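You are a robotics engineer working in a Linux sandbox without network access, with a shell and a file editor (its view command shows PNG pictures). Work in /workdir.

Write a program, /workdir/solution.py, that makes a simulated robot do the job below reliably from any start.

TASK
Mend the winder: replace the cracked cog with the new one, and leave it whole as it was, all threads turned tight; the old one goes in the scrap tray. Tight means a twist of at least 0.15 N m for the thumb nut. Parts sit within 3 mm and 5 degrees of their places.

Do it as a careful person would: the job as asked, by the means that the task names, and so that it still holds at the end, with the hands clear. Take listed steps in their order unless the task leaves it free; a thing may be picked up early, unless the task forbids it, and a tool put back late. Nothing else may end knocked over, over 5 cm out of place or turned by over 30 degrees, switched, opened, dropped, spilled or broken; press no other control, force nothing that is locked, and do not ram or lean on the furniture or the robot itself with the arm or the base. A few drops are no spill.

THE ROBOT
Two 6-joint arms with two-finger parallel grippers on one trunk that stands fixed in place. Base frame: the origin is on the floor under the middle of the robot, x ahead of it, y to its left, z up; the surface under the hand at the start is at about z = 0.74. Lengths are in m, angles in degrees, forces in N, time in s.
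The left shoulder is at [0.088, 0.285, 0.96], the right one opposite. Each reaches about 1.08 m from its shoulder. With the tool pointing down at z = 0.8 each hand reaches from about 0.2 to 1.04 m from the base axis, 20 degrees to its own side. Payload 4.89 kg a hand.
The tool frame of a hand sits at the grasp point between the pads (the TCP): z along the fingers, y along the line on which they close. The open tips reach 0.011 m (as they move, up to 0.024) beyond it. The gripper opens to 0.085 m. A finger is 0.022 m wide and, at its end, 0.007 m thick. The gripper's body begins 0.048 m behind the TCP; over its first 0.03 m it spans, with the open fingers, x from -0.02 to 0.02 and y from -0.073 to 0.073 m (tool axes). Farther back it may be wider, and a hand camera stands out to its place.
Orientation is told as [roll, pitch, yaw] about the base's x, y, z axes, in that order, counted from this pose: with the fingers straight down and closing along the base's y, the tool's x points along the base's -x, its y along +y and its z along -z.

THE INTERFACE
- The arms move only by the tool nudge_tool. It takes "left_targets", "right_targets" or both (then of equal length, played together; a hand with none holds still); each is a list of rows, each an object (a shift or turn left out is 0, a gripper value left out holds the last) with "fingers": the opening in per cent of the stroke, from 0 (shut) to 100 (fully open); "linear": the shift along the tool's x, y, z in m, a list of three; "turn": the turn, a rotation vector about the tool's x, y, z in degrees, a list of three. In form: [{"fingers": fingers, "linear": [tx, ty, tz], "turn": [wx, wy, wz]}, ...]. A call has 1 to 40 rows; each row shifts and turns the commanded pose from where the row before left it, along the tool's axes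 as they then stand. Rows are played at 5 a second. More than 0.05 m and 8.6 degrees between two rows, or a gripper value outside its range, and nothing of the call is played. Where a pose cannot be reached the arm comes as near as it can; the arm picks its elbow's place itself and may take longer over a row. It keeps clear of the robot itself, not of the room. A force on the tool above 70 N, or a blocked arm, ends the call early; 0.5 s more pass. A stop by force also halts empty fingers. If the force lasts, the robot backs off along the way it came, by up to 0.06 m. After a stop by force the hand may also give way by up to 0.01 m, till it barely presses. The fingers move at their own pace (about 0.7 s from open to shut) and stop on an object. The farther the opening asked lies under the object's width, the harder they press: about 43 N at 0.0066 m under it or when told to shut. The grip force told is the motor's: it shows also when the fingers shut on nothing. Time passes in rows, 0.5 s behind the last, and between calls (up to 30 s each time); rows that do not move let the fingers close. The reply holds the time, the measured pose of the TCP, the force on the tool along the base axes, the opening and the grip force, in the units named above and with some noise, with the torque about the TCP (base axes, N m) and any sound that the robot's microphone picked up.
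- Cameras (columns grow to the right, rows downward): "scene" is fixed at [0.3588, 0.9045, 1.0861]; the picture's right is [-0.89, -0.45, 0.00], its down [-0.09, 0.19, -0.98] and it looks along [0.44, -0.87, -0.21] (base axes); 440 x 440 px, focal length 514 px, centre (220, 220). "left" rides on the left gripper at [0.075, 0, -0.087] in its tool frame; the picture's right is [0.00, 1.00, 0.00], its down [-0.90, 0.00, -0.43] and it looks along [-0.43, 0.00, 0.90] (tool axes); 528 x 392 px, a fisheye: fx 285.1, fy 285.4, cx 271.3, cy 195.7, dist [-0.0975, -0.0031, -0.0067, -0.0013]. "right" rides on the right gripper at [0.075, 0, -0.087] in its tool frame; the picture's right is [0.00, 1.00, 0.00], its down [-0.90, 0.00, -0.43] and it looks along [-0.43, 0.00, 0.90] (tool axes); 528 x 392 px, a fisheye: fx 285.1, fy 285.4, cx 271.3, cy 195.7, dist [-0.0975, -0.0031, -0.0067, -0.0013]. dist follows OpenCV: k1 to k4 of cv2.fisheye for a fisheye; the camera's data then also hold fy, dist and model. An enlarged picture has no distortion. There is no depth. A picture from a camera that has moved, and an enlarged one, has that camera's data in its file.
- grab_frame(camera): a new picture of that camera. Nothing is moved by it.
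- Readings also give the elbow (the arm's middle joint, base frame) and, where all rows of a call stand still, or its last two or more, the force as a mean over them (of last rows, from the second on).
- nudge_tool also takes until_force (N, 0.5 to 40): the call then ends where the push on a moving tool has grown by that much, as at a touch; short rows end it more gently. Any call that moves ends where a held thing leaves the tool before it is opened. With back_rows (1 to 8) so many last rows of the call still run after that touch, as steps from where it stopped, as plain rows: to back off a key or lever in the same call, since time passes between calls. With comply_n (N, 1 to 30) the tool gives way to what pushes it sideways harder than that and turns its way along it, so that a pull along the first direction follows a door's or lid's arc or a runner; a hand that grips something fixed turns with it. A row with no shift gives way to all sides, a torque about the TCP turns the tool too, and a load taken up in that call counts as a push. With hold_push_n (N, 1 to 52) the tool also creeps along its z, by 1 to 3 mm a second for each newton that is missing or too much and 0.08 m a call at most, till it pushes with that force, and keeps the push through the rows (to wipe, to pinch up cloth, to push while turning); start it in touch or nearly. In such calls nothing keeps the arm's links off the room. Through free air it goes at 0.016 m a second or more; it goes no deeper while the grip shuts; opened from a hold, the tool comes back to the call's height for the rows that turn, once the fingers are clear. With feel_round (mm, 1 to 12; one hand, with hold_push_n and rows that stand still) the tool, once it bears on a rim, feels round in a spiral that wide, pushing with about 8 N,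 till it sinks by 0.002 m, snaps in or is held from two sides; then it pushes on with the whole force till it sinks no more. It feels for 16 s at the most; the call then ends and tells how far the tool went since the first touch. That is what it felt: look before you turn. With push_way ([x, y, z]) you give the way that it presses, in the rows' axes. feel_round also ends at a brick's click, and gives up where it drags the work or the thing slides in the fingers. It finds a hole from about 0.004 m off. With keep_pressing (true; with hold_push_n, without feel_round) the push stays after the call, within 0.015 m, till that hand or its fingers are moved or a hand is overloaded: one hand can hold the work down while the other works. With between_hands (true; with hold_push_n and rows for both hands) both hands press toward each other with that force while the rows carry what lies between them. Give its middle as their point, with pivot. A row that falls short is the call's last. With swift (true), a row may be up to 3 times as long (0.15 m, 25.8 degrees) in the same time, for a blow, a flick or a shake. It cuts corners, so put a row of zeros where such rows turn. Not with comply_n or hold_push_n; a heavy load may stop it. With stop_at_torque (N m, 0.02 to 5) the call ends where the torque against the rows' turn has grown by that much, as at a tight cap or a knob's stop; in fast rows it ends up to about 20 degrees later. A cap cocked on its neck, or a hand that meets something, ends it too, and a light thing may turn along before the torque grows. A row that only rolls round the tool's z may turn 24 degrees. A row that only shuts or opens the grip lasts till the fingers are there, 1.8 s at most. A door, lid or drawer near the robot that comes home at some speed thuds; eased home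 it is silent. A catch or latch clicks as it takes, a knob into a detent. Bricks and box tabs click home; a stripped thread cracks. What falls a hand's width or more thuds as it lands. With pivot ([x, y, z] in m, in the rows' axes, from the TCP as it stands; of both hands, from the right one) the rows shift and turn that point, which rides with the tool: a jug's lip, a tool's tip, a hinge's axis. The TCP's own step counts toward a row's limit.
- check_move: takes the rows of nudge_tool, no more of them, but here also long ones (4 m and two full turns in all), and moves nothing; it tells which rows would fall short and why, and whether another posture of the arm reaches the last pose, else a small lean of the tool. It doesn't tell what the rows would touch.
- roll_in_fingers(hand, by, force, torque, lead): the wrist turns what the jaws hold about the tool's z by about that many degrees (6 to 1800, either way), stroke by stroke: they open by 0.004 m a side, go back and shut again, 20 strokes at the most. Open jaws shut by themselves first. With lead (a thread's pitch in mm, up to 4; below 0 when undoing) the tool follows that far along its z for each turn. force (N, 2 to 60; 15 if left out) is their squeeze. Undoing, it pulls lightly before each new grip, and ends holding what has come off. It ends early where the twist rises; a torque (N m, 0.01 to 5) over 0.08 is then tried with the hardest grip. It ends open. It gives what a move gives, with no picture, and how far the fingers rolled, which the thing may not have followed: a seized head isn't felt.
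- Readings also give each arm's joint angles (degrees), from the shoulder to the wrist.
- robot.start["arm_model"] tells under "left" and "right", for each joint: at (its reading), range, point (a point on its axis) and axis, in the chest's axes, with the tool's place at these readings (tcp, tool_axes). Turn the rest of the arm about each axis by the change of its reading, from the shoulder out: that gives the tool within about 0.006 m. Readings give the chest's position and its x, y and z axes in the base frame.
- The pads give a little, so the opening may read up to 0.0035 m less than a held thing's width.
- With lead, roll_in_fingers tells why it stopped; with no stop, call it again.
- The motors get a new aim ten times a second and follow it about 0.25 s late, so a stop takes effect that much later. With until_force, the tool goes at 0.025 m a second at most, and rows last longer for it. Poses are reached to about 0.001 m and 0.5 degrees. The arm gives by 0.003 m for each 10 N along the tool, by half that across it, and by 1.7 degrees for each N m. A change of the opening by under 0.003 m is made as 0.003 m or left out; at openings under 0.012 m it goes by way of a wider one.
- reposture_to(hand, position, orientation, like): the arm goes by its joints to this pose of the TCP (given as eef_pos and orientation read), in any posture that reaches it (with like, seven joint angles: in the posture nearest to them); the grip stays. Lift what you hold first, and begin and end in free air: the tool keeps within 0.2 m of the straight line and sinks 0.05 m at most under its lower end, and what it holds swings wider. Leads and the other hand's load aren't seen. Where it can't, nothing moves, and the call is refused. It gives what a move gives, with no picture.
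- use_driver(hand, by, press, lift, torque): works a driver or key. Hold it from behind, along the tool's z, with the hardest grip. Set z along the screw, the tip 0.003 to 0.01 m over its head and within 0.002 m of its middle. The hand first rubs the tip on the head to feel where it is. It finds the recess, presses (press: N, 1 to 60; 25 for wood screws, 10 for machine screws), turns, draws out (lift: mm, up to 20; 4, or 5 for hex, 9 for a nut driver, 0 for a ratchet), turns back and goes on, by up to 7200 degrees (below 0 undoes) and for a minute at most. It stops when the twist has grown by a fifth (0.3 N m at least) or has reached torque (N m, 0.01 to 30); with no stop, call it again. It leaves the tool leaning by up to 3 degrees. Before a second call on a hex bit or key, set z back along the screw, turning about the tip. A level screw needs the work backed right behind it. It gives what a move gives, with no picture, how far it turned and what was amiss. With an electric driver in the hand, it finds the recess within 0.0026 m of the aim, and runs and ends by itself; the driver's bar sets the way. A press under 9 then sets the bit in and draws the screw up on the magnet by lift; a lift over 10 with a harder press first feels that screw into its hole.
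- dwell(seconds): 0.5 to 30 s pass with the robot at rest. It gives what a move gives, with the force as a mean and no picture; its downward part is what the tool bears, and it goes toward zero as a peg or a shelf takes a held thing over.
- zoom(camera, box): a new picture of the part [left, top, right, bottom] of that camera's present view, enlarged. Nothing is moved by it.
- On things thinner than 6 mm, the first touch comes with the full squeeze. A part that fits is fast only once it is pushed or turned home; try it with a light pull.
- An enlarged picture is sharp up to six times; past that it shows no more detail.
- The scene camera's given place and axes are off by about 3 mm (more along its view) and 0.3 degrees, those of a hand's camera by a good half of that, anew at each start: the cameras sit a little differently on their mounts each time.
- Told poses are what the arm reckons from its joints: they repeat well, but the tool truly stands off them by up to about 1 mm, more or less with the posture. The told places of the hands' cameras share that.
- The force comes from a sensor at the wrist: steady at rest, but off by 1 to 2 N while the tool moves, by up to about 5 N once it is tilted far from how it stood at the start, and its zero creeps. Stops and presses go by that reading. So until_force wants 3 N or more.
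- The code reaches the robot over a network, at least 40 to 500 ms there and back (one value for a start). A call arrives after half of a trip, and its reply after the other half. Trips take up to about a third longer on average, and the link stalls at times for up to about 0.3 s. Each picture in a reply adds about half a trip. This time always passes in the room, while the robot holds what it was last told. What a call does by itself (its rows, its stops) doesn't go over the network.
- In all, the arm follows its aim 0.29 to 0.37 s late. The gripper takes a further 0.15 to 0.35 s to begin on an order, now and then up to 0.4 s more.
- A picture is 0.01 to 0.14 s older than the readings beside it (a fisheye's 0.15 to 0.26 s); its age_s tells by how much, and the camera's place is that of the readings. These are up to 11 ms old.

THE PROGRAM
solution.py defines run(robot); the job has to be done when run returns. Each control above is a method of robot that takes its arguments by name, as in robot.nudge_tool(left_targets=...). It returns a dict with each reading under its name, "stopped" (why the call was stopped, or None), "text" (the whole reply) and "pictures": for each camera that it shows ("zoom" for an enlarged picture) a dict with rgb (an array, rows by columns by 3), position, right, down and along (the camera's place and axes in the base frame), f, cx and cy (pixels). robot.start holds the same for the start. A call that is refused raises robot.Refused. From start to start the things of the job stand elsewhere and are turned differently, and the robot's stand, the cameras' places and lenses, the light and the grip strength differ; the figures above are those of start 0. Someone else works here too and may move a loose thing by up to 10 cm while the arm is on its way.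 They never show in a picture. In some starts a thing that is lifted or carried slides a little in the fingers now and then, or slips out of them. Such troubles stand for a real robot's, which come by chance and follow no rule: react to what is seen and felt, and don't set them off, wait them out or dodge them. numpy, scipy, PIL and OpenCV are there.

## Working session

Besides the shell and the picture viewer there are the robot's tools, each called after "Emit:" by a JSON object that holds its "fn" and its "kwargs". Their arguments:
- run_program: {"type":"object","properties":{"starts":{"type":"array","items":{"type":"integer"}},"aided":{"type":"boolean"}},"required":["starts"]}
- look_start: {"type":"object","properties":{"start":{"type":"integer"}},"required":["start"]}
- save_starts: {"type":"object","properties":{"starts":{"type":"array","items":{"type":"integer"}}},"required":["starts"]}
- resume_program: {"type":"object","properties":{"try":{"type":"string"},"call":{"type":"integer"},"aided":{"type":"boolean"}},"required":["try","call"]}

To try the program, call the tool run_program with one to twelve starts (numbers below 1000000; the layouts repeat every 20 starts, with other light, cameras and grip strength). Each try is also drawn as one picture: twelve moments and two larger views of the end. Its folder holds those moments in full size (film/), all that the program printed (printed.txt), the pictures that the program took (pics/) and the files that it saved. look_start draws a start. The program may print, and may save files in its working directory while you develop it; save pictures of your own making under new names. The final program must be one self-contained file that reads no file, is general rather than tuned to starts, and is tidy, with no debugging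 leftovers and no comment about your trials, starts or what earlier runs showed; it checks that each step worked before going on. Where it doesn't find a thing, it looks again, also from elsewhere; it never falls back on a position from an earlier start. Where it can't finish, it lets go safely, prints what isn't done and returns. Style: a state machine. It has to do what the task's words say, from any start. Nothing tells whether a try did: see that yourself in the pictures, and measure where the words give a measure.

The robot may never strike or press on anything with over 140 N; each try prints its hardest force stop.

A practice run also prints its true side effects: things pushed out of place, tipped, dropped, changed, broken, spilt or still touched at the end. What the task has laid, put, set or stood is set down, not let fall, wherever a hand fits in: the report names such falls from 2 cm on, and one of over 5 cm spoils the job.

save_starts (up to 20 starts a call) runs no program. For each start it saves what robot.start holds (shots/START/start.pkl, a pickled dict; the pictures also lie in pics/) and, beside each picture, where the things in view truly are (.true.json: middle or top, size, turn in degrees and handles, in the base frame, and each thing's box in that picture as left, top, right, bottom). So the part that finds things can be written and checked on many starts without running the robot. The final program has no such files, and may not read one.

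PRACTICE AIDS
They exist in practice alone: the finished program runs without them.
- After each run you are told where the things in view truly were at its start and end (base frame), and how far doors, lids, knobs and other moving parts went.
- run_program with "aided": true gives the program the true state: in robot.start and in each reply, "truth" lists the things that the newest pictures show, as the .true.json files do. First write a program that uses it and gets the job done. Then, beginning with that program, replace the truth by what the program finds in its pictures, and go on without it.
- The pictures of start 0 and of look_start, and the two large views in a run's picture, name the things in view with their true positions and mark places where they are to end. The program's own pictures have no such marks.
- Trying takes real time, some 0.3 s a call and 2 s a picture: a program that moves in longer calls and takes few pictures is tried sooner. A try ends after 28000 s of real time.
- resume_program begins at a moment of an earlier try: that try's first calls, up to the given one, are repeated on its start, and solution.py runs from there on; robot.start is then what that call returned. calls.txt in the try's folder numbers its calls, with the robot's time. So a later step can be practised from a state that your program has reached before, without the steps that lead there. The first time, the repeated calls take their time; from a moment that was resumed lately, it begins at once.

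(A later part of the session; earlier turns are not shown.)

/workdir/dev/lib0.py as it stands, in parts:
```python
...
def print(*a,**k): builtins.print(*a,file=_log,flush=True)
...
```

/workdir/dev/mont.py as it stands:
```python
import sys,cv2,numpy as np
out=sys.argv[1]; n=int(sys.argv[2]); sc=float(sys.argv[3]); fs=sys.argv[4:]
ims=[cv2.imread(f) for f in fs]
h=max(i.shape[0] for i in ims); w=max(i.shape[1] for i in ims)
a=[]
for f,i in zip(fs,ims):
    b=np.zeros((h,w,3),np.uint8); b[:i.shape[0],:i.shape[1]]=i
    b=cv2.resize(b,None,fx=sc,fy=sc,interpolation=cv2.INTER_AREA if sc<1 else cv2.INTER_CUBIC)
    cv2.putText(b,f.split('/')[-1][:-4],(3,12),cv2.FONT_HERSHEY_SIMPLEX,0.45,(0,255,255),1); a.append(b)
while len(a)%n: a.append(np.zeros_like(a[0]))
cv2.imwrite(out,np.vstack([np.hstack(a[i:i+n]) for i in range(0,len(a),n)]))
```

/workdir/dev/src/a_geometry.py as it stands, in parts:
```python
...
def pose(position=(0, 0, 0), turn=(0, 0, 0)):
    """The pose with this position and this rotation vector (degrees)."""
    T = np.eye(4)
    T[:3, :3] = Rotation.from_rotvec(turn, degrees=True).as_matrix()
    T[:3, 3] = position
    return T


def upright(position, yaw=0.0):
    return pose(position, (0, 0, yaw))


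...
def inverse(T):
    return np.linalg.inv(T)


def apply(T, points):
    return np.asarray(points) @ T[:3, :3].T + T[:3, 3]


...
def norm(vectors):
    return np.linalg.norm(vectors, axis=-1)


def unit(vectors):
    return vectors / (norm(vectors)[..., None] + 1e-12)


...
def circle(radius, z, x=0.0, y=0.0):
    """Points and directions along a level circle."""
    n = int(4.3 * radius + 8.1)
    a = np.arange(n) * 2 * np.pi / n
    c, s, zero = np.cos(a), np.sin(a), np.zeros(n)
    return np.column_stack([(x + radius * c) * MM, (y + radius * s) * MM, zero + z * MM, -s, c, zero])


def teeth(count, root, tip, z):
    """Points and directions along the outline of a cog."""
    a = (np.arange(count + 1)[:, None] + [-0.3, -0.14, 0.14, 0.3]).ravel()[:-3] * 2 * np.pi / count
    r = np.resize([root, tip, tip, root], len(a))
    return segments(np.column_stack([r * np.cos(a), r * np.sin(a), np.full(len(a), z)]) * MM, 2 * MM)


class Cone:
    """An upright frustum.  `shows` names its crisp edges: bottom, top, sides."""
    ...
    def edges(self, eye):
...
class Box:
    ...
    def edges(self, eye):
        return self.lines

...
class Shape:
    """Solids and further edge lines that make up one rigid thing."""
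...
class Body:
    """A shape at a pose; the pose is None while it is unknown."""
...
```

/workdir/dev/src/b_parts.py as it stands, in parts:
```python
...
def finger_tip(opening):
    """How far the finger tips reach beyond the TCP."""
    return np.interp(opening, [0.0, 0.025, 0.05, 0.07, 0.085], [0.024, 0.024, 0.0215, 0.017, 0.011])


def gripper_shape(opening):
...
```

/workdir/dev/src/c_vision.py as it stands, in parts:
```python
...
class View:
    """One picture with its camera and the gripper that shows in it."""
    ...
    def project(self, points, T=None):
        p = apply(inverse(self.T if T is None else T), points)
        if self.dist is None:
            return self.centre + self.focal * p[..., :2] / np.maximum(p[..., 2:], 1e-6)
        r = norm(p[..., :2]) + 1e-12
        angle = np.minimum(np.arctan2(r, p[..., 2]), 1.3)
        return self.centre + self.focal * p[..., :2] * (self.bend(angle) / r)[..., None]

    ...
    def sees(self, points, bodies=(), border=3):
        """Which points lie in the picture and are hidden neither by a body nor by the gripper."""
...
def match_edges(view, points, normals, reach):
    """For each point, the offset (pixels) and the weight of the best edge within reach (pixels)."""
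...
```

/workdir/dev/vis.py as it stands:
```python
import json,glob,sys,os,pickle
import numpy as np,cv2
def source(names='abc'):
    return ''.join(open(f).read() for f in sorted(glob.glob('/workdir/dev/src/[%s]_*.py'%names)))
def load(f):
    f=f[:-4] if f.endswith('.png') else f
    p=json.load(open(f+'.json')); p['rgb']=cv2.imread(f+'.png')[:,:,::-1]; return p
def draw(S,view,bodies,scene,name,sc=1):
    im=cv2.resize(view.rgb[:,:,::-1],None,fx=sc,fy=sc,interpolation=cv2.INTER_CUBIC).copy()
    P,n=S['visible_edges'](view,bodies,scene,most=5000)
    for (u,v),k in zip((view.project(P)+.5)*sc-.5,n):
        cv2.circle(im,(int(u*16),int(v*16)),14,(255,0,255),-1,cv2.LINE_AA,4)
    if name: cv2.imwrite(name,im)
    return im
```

View /workdir/out/m.png

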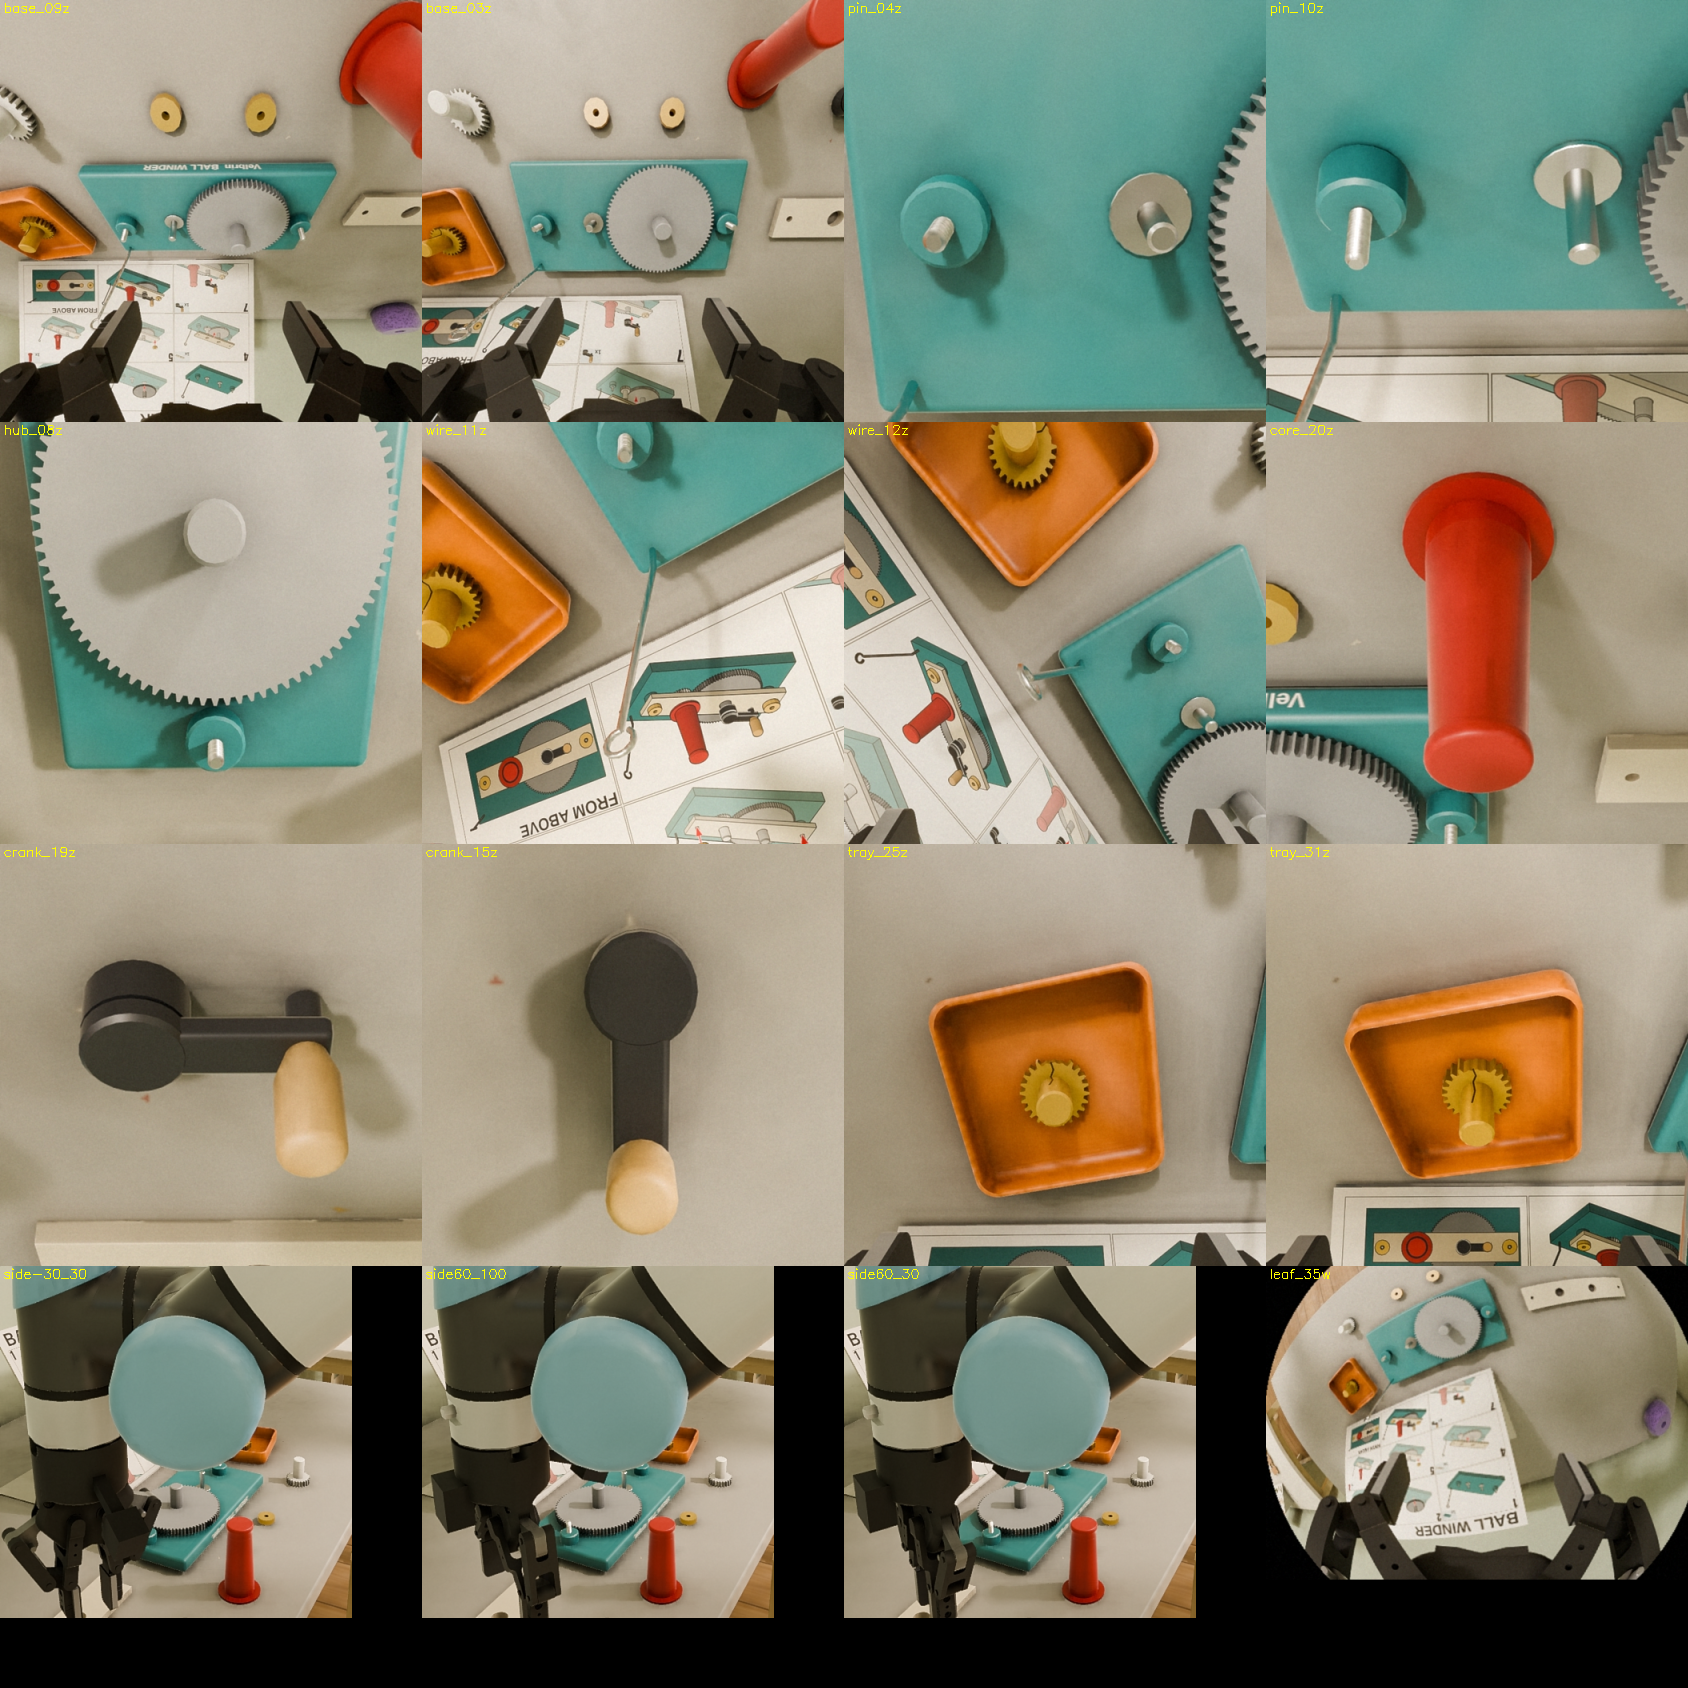

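```bash
cd /workdir; cat > dev/dims.py <<'EOF'
import sys; sys.path.insert(0,'dev')
from vis import *
exec(source()); S=globals()
from types import SimpleNamespace as NS
D=dict(bx=66,by=125,bz=21.5,by0=0,wr=11,wz=24,pr=4,pz=47,pc=1,por=11,poz=36,poc=1,sr=3,sz=52,sc=1,
 hr=9,hz=42,hc=1.4,tr=15.6,tt=18.7,tz=10,nr=12.2,nz=9.6,nh=3,cx=24,cy=121.5,cz=9,ch=9.7,cs=3.5,
 fr=26,fz=3,k0=18.5,k1=14,kz=90,kr=15.5,kz2=93.5,kt=95,kr2=14,
 cr=13,crz=17.5,crc=1,aw=5.5,al=46,az0=12,az1=17.5,ky=40,fo=4,n0=5,n1=7.5,nz1=26,nz2=46.5,tx=55,trz=24.5,gy=30,cgy=-48,sy=106.5)
def shapes(d):
    d=NS(**d); o={}
    hubs=lambda:[Cone(d.hr,d.hr,10,d.hz-d.hc),Cone(d.hr,d.hr-d.hc,d.hz-d.hc,d.hz,shows='t')]
    o['base']=[Box((-d.bx,d.bx),(-d.by+d.by0,d.by+d.by0),(0.5,d.bz),'bt'),Cone(d.wr,d.wr,22,d.wz,y=d.cgy,shows='t'),Cone(d.pr,d.pr,24,d.pz-d.pc,y=d.cgy),Cone(d.pr,d.pr-d.pc,d.pz-d.pc,d.pz,y=d.cgy,shows='t')]
    for y in (-d.sy,d.sy): o['base']+=[Cone(d.por,d.por,22,d.poz-d.poc,y=y),Cone(d.por,d.por-d.poc,d.poz-d.poc,d.poz,y=y,shows='t'),Cone(d.sr,d.sr,36,d.sz-d.sc,y=y,shows='bs'),Cone(d.sr,d.sr-d.sc,d.sz-d.sc,d.sz,y=y,shows='t')]
    o={k:(v,[]) for k,v in o.items()}
    o['gear']=([Cone(59,59,0,10,shows=''),*hubs()],[])
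    o['cog']=o['old']=([Cone(15.2,15.2,0,9.9,shows=''),*hubs()],[teeth(24,d.tr,d.tt,d.tz)])
    o['n1']=o['n2']=([Cone(d.nr,d.nr,0,d.nz)],[circle(d.nh,d.nz)])
    o['cover']=([Box((-d.cx,d.cx),(-d.cy,d.cy),(0,d.cz))],[circle(r,d.cz,y=y) for r,y in ((d.cs,-d.sy),(d.cs,d.sy),(d.ch,d.gy),(d.ch,d.cgy))])
    o['core']=([Cone(d.fr,d.fr,0,d.fz),Cone(d.k0,d.k1,3,90,shows='s'),Cone(d.kr,d.kr,d.kz,d.kz2,shows='bts')],[])
    o['crank']=([Cone(d.cr,d.cr,0,d.crz-d.crc,shows='bs'),Cone(d.cr,d.cr-d.crc,d.crz-d.crc,d.crz,shows='t'),Box((-d.aw,d.aw),(11,d.al),(d.az0,d.az1),'bt'),Cone(d.fo,d.fo,0,12,y=d.ky,shows='bs'),Cone(d.n0,d.n1,18,d.nz1,y=d.ky,shows='bs'),Cone(d.n1,d.n1,d.nz1,d.nz2,y=d.ky,shows='ts')],[])
    o['tray']=([Box((-d.tx,d.tx),(-d.tx,d.tx),(0,4),'')],[Box((-d.tx,d.tx),(-d.tx,d.tx),(0,d.trz),'t').lines[0]])
    return o
class Lite(Shape):
    def __init__(s,so,li): s.solids,s.lines=so,li; s.middle=np.zeros(3)
P0=dict(base=(0.6515,0.16,0,0),gear=(0.6512,0.19,24,0),cog=(0.541,-0.012,0,-20),old=(0.677,-0.082,4,0),n1=(0.542,0.2,0,0),n2=(0.542,0.122,0,0),cover=(0.65,0.462,0,0),core=(0.511,0.28,0,0),crank=(0.531,0.381,0,0),tray=(0.675,-0.082,0,11))
R='runs/016_start1/'
files=sorted(glob.glob(R+'*_[0-9][0-9]z.png'))
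def tool(p): 
    T=np.eye(4); T[:3,:3]=Rotation.from_euler('xyz',p['ori'],degrees=True).as_matrix()@np.diag([-1,1,-1]); T[:3,3]=p['pos']; return T
views=[]
for f in files:
    p=load(f); v=View(p,gripper=Body('g',gripper_shape(p['w']),tool(p))); v.name=f.split('/')[-1][:-4]; views.append(v)
names=list(P0)
x=dict(D); sig={k:1.0 for k in D}
for k,v in P0.items():
    for i,s in enumerate('xyw'): x[k+'.'+s]=[v[0]*1e3,v[1]*1e3,v[3]][i]; sig[k+'.'+s]=3
for i in range(6): x[f'm{i}']=0; sig[f'm{i}']=[2,2,3,.3,.3,.3][i]
x['z']=0; sig['z']=1
for k in('hz','nz','cx','cy','cz','poz','tz'): sig[k]=0.05
x0=dict(x); keys=list(x)
def build(x):
    sh=shapes({k:x[k] for k in D})
    return [Body(k,Lite(*sh[k]),upright([x[k+'.x']*MM,x[k+'.y']*MM,0.74+(P0[k][2]+x['z'])*MM],x[k+'.w'])) for k in names]
def mount(x): m=np.array([x[f'm{i}'] for i in range(6)]); return pose(m[:3]*MM,m[3:])
def pts(bs,eye):
    P=[];A=[]
    for b in bs:
        r=b.shape.edges(apply(inverse(b.T),eye)); P.append(apply(b.T,r[:,:3])); A.append(r[:,3:]@b.T[:3,:3].T)
    return np.vstack(P),np.vstack(A)
if os.path.exists('out/dims.json'): x.update({k:v for k,v in json.load(open('out/dims.json')).items() if k in x})
for it,reach in enumerate(eval(sys.argv[1])):
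    bs=build(x); H=np.diag([sig[k]**-2. for k in keys]); g=np.array([(x0[k]-x[k])/sig[k]**2 for k in keys])
    alts=[]
    for k in keys:
        y=dict(x); y[k]+=1e-4; alts.append((build(y),mount(y)))
    res=[]
    for v in views:
        v.T=v.told@mount(x)
        near=[i for i,b in enumerate(bs) if v.sees(pts([b],v.eye)[0]).any()]
        P,A=pts([bs[i] for i in near],v.eye); s=v.sees(P,bs)&(abs((unit(P-v.eye)*A).sum(1))<.97)
        P=P[s];A=A[s]; uv=v.project(P); n=unit(v.project(P+1e-4*A)-uv)[:,::-1]*[1,-1]
        size=np.median(norm(P-v.eye))/v.focal[0]/MM; win=max(reach/size,1.5+reach)
        off,w=match_edges(v,P,n,win); res.append(np.mean((w>0)&(abs(off)<max(.35/size,.9))))
        J=np.zeros((len(P),len(keys)))
        for j,(b2,m2) in enumerate(alts):
            Q=pts([b2[i] for i in near],v.eye)[0] if keys[j][0]!='m' else None
            if Q is None: Q=P
            elif len(Q)!=len(s): continue
            else: Q=Q[s]
            J[:,j]=((v.project(Q,v.told@m2)-uv)*n).sum(1)/1e-4
        J[abs(J)>100]=0
        w=w/(1+(2*off/win)**2)**2/max(.35/size,1)**2
        H+=J.T@(J*w[:,None]); g+=J.T@(off*w)
    st=np.linalg.solve(H,g)
    for k,s_ in zip(keys,st): x[k]+=s_
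    print(it,np.round(np.mean(res),3),flush=True)
json.dump(x,open('out/dims.json','w'))
print(', '.join(f'{k}={x[k]:.2f}' for k in keys))
bs=build(x); os.makedirs('/tmp/ov',exist_ok=True)
for v in views: v.T=v.told@mount(x); draw(S,v,bs,bs,f'/tmp/ov/{v.name}.png',1.3)
EOF
rm -f out/dims.json; time python3 dev/dims.py "[2.5,2.5,2,1.5,1.2,1,1,.7]"; cd /tmp/ov; python3 /workdir/dev/mont.py /workdir/out/m.png 3 0.9 pin_10z.png pin_07z.png hub_05z.png core_20z.png crank_19z.png crank_21z.png cog_30z.png nut_29z.png tray_31z.png
```

```text
0 0.217
1 0.307
2 0.394
3 0.479
4 0.537
5 0.571
6 0.59
7 0.621
bx=64.11, by=124.11, bz=24.28, by0=-0.09, wr=11.00, wz=24.00, pr=4.00, pz=49.81, pc=-0.07, por=11.82, poz=36.02, poc=0.87, sr=3.12, sz=52.15, sc=0.30, hr=9.01, hz=42.01, hc=1.19, tr=16.50, tt=19.48, tz=9.93, nr=12.23, nz=9.57, nh=2.94, cx=24.18, cy=121.60, cz=8.86, ch=8.97, cs=2.66, fr=25.67, fz=2.89, k0=18.70, k1=12.88, kz=92.46, kr=15.62, kz2=94.41, kt=95.00, kr2=14.00, cr=12.77, crz=18.46, crc=0.55, aw=5.96, al=46.48, az0=15.60, az1=17.04, ky=40.32, fo=4.37, n0=4.84, n1=7.21, nz1=26.68, nz2=47.56, tx=54.32, trz=23.82, gy=29.83, cgy=-48.30, sy=106.36, base.x=650.27, base.y=160.59, base.w=0.28, gear.x=650.09, gear.y=190.11, gear.w=0.00, cog.x=540.20, cog.y=-11.39, cog.w=-19.73, old.x=675.82, old.y=-81.80, old.w=0.10, n1.x=540.61, n1.y=200.27, n1.w=-0.00, n2.x=540.44, n2.y=122.11, n2.w=-0.00, cover.x=649.02, cover.y=462.15, cover.w=0.21, core.x=509.82, core.y=280.54, core.w=-0.00, crank.x=529.52, crank.y=380.17, crank.w=-0.36, tray.x=674.60, tray.y=-80.97, tray.w=10.62, m0=-0.09, m1=0.68, m2=-1.53, m3=0.06, m4=0.21, m5=-0.07, z=-0.87
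real	0m35.011s
user	0m55.186s
sys	0m0.612s
```

View /workdir/out/m.png

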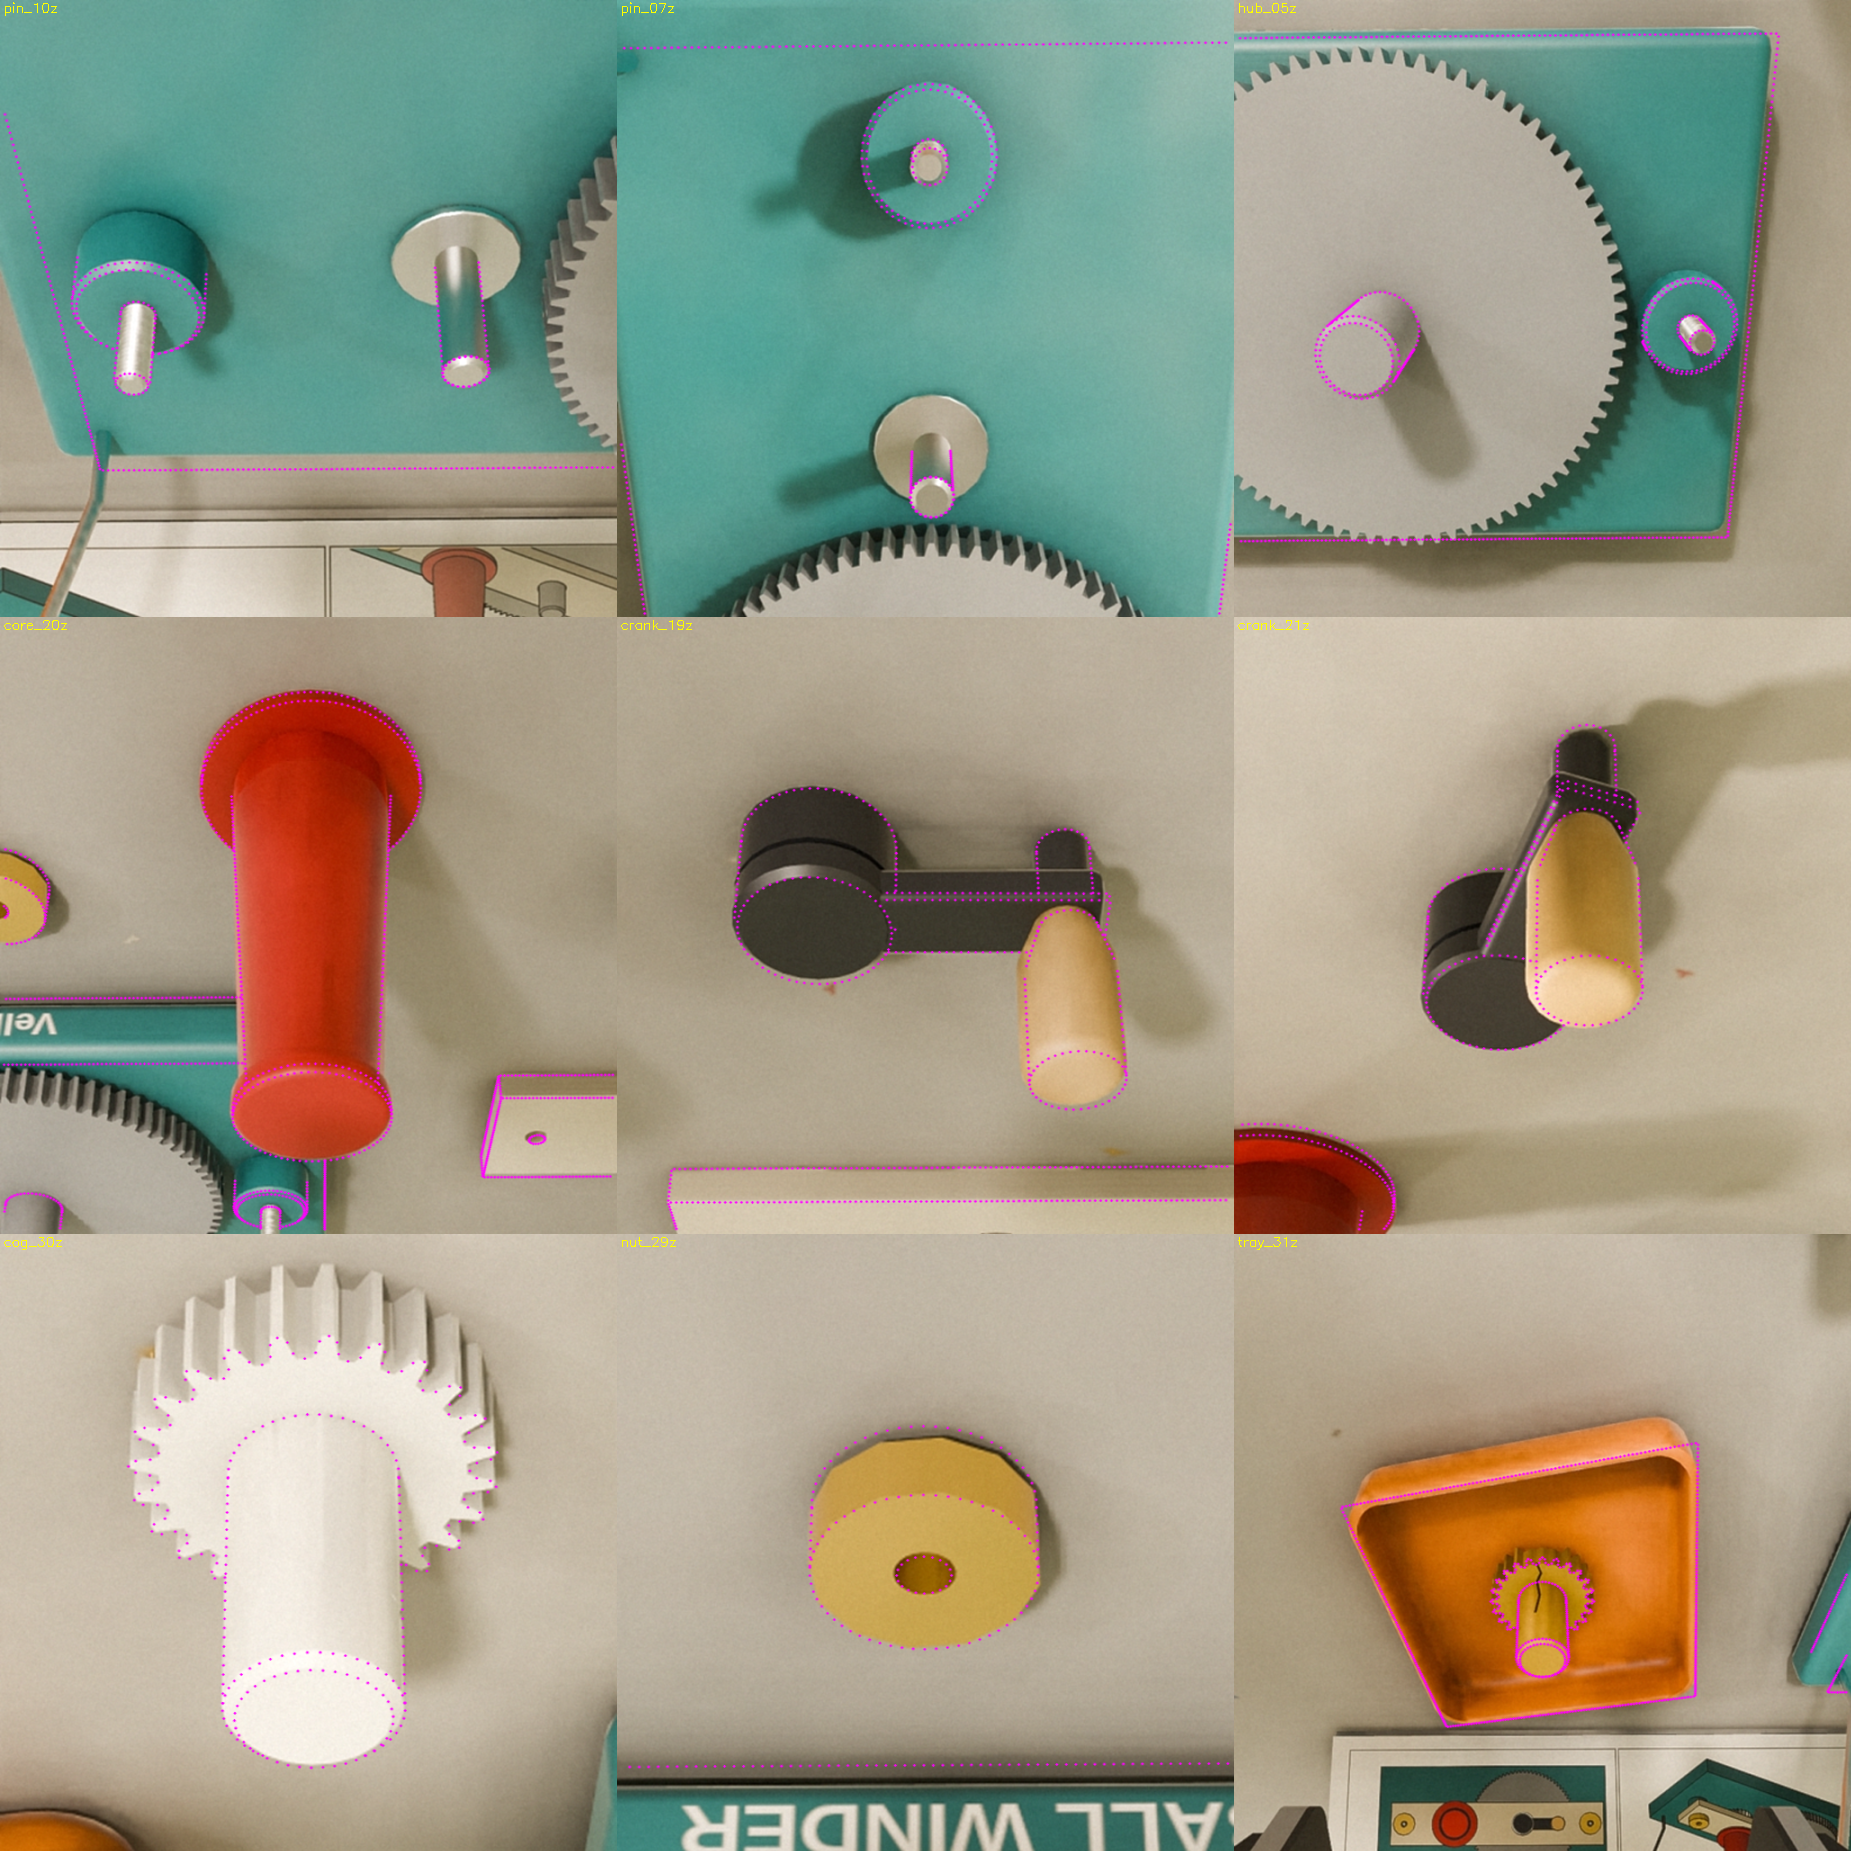

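```bash
cd /workdir; python3 - <<'EOF'
import json
x=json.load(open('out/dims.json'))
x.update(by=130.5,by0=-6,bz=21.2,bx=64.2,nz0=1.6,az0=11.5,az1=17,n1=8,nz2=46,pc=1,sc=1,pz=50,crc=1,crz=18,fo=4,bz0=2,al=46,kz=91,kz2=94,ch=9.6,cs=3.3)
json.dump(x,open('out/dims.json','w'))
s=open('dev/dims.py').read()
s=s.replace("bx=66,by=125,bz=21.5,by0=0,","bx=64.2,by=130.5,bz=21.2,by0=-6,nz0=1.6,bz0=2,").replace("Cone(d.nr,d.nr,0,d.nz)","Cone(d.nr,d.nr,d.nz0,d.nz)").replace("(0.5,d.bz)","(d.bz0,d.bz)").replace("pz=47","pz=50").replace("n1=7.5","n1=8")
open('dev/dims.py','w').write(s)
EOF
time python3 dev/dims.py "[2,1.5,1,1,.7,.7,.5,.5,.5]"; cd /tmp/ov; python3 /workdir/dev/mont.py /workdir/out/m.png 3 0.9 pin_10z.png base_03z.png base_09z.png core_14z.png crank_19z.png crank_21z.png cover_32z.png nut_29z.png base_00z.png
```

```text
0 0.569
1 0.625
2 0.684
3 0.715
4 0.745
5 0.75
6 0.75
7 0.746
8 0.747
bx=65.32, by=129.41, bz=19.53, by0=-5.86, nz0=2.18, bz0=3.71, wr=11.97, wz=23.58, pr=4.00, pz=51.00, pc=0.97, por=11.96, poz=35.97, poc=1.24, sr=3.12, sz=51.81, sc=0.07, hr=9.01, hz=42.01, hc=1.22, tr=16.50, tt=19.47, tz=9.97, nr=12.28, nz=9.58, nh=2.89, cx=24.17, cy=121.62, cz=8.90, ch=8.97, cs=2.67, fr=25.67, fz=3.11, k0=18.76, k1=12.62, kz=91.15, kr=15.74, kz2=93.56, kt=95.00, kr2=14.00, cr=12.70, crz=18.66, crc=0.61, aw=6.27, al=45.25, az0=12.15, az1=17.86, ky=39.87, fo=3.92, n0=4.89, n1=7.92, nz1=27.01, nz2=46.09, tx=54.06, trz=23.89, gy=29.91, cgy=-48.40, sy=106.43, base.x=650.15, base.y=160.71, base.w=0.35, gear.x=650.06, gear.y=190.12, gear.w=0.00, cog.x=540.21, cog.y=-11.37, cog.w=-19.73, old.x=675.83, old.y=-81.80, old.w=0.05, n1.x=540.59, n1.y=200.26, n1.w=-0.00, n2.x=540.43, n2.y=122.14, n2.w=-0.00, cover.x=649.07, cover.y=462.09, cover.w=0.20, core.x=509.82, core.y=280.55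, core.w=-0.00, crank.x=529.42, crank.y=380.15, crank.w=0.48, tray.x=674.77, tray.y=-80.66, tray.w=10.43, m0=0.04, m1=0.26, m2=-1.42, m3=-0.03, m4=0.18, m5=-0.06, z=-1.08
real	0m50.217s
user	1m14.738s
sys	0m0.618s
```

View /workdir/out/m.png

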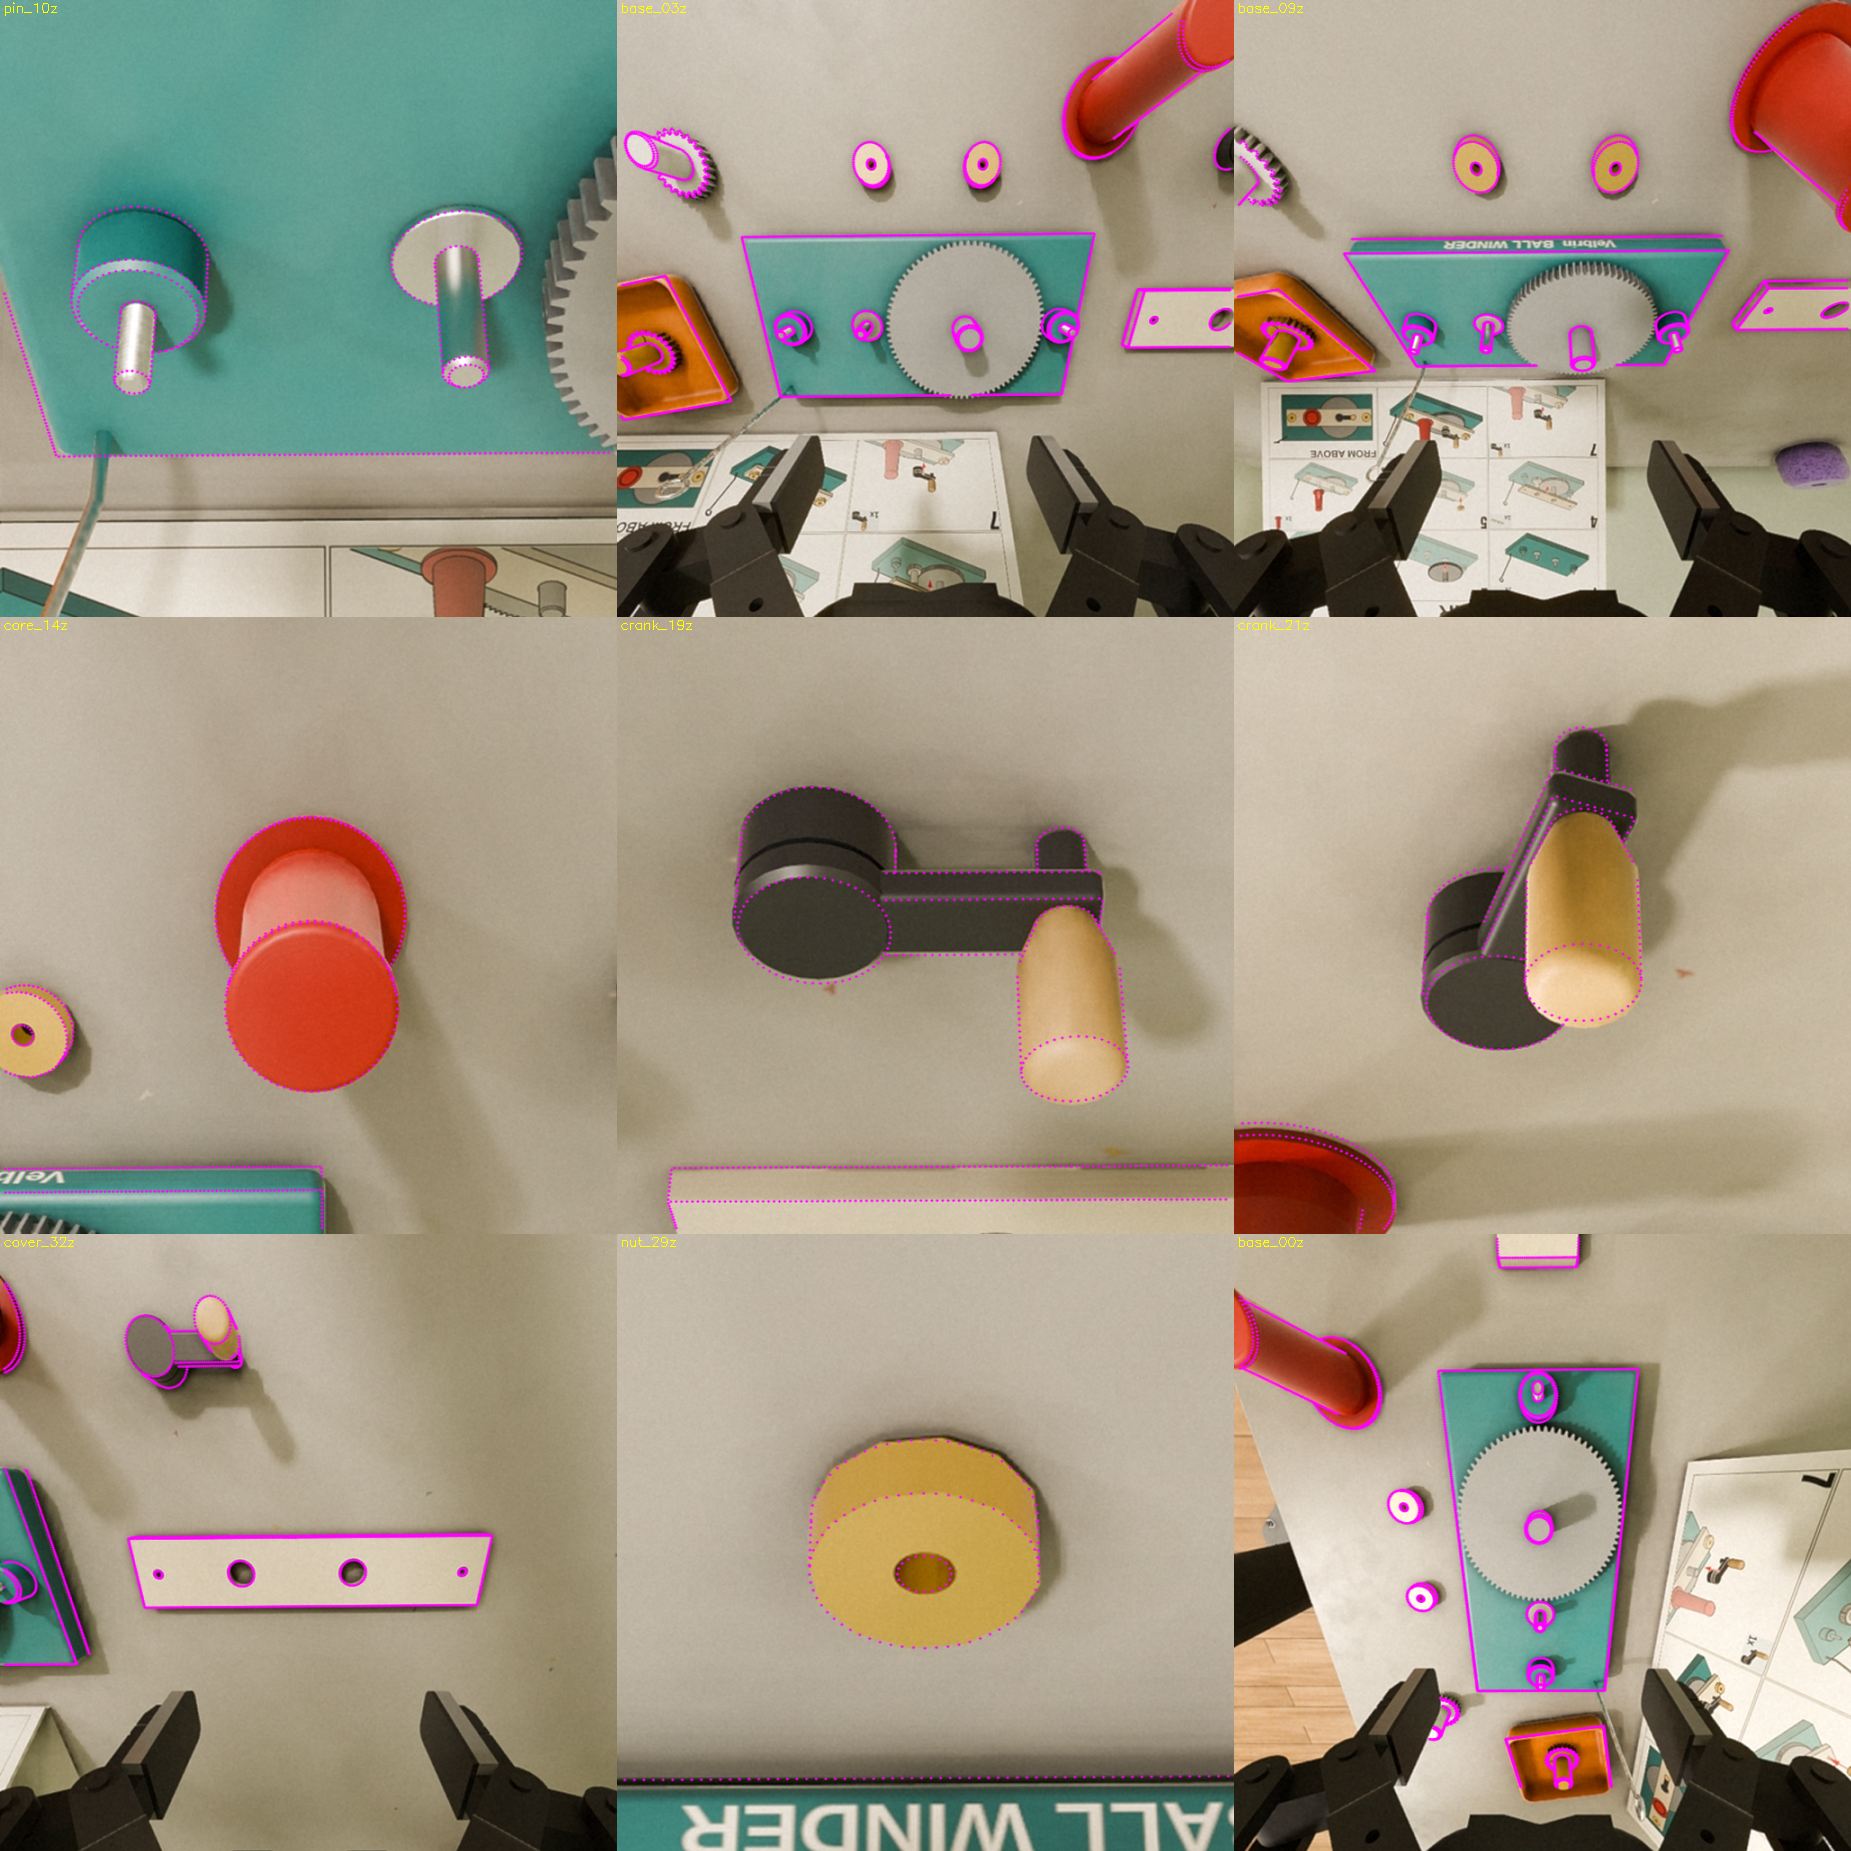

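```bash
cd /workdir; cat > /tmp/t2.py <<'EOF'
import sys; sys.path.insert(0,'dev')
from vis import *
exec(source()); S=globals()
def tool(p): 
    T=np.eye(4); T[:3,:3]=Rotation.from_euler('xyz',p['ori'],degrees=True).as_matrix()@np.diag([-1,1,-1]); T[:3,3]=p['pos']; return T
def gripper_shape(opening):
    gap, tip = opening / 2 / MM, finger_tip(opening) / MM
    solids = [Box((-21, 21), (-40, 40), (-78, -48)), Cone(42, 42, -230, -66), Box((58, 98), (-18, 18), (-125, -90))]
    for s in (-1, 1):
        solids += [Box((-11, 11), (s * gap, s * (gap + 8)), (tip - 38, tip)),
                   Box((-11, 11), (s * gap, s * (gap + 14)), (tip - 38, tip-20)),
                   Box((-19, 19), (s * (gap-2), s * (gap + 30)), (tip - 60, tip - 38)),
                   Box((-19, 19), (s * (gap / 2+2), s * (gap / 3 + 59)), (-95, tip - 60))]
    return Shape(solids)
M=pose([0,0.00026,-0.0014],[0,.18,-.06])
fs=[]
for n in ['grip100','grip060','grip025','side-30_30','side60_100','side60_30']:
    p=load('runs/016_start1/'+n); v=View(p,M if n[0]=='g' else np.eye(4))
    if n[0]=='g': v.rgb=(255*(v.rgb/255.)**0.55).astype(np.uint8)
    else: v.rgb=(255*(v.rgb/255.)**0.65).astype(np.uint8)
    g=Body('g',gripper_shape(p['w']),tool(p)); print(p['w'],p['ori'])
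    draw(S,v,[g],[g],f'/tmp/{n}.png',1.3 if n[0]=='g' else 1.55); fs.append(f'/tmp/{n}.png')
os.system('python3 dev/mont.py out/m.png 3 0.95 '+' '.join(fs))
EOF
python3 /tmp/t2.py
```

```text
0.0853 [0.2, 0.0, -0.2]
0.0512 [0.2, 0.0, -0.2]
0.0213 [0.2, 0.0, -0.2]
0.026 [0.3, 0.0, -30.1]
0.0853 [-0.1, -0.1, 59.7]
0.0255 [-0.1, -0.1, 59.7]
```

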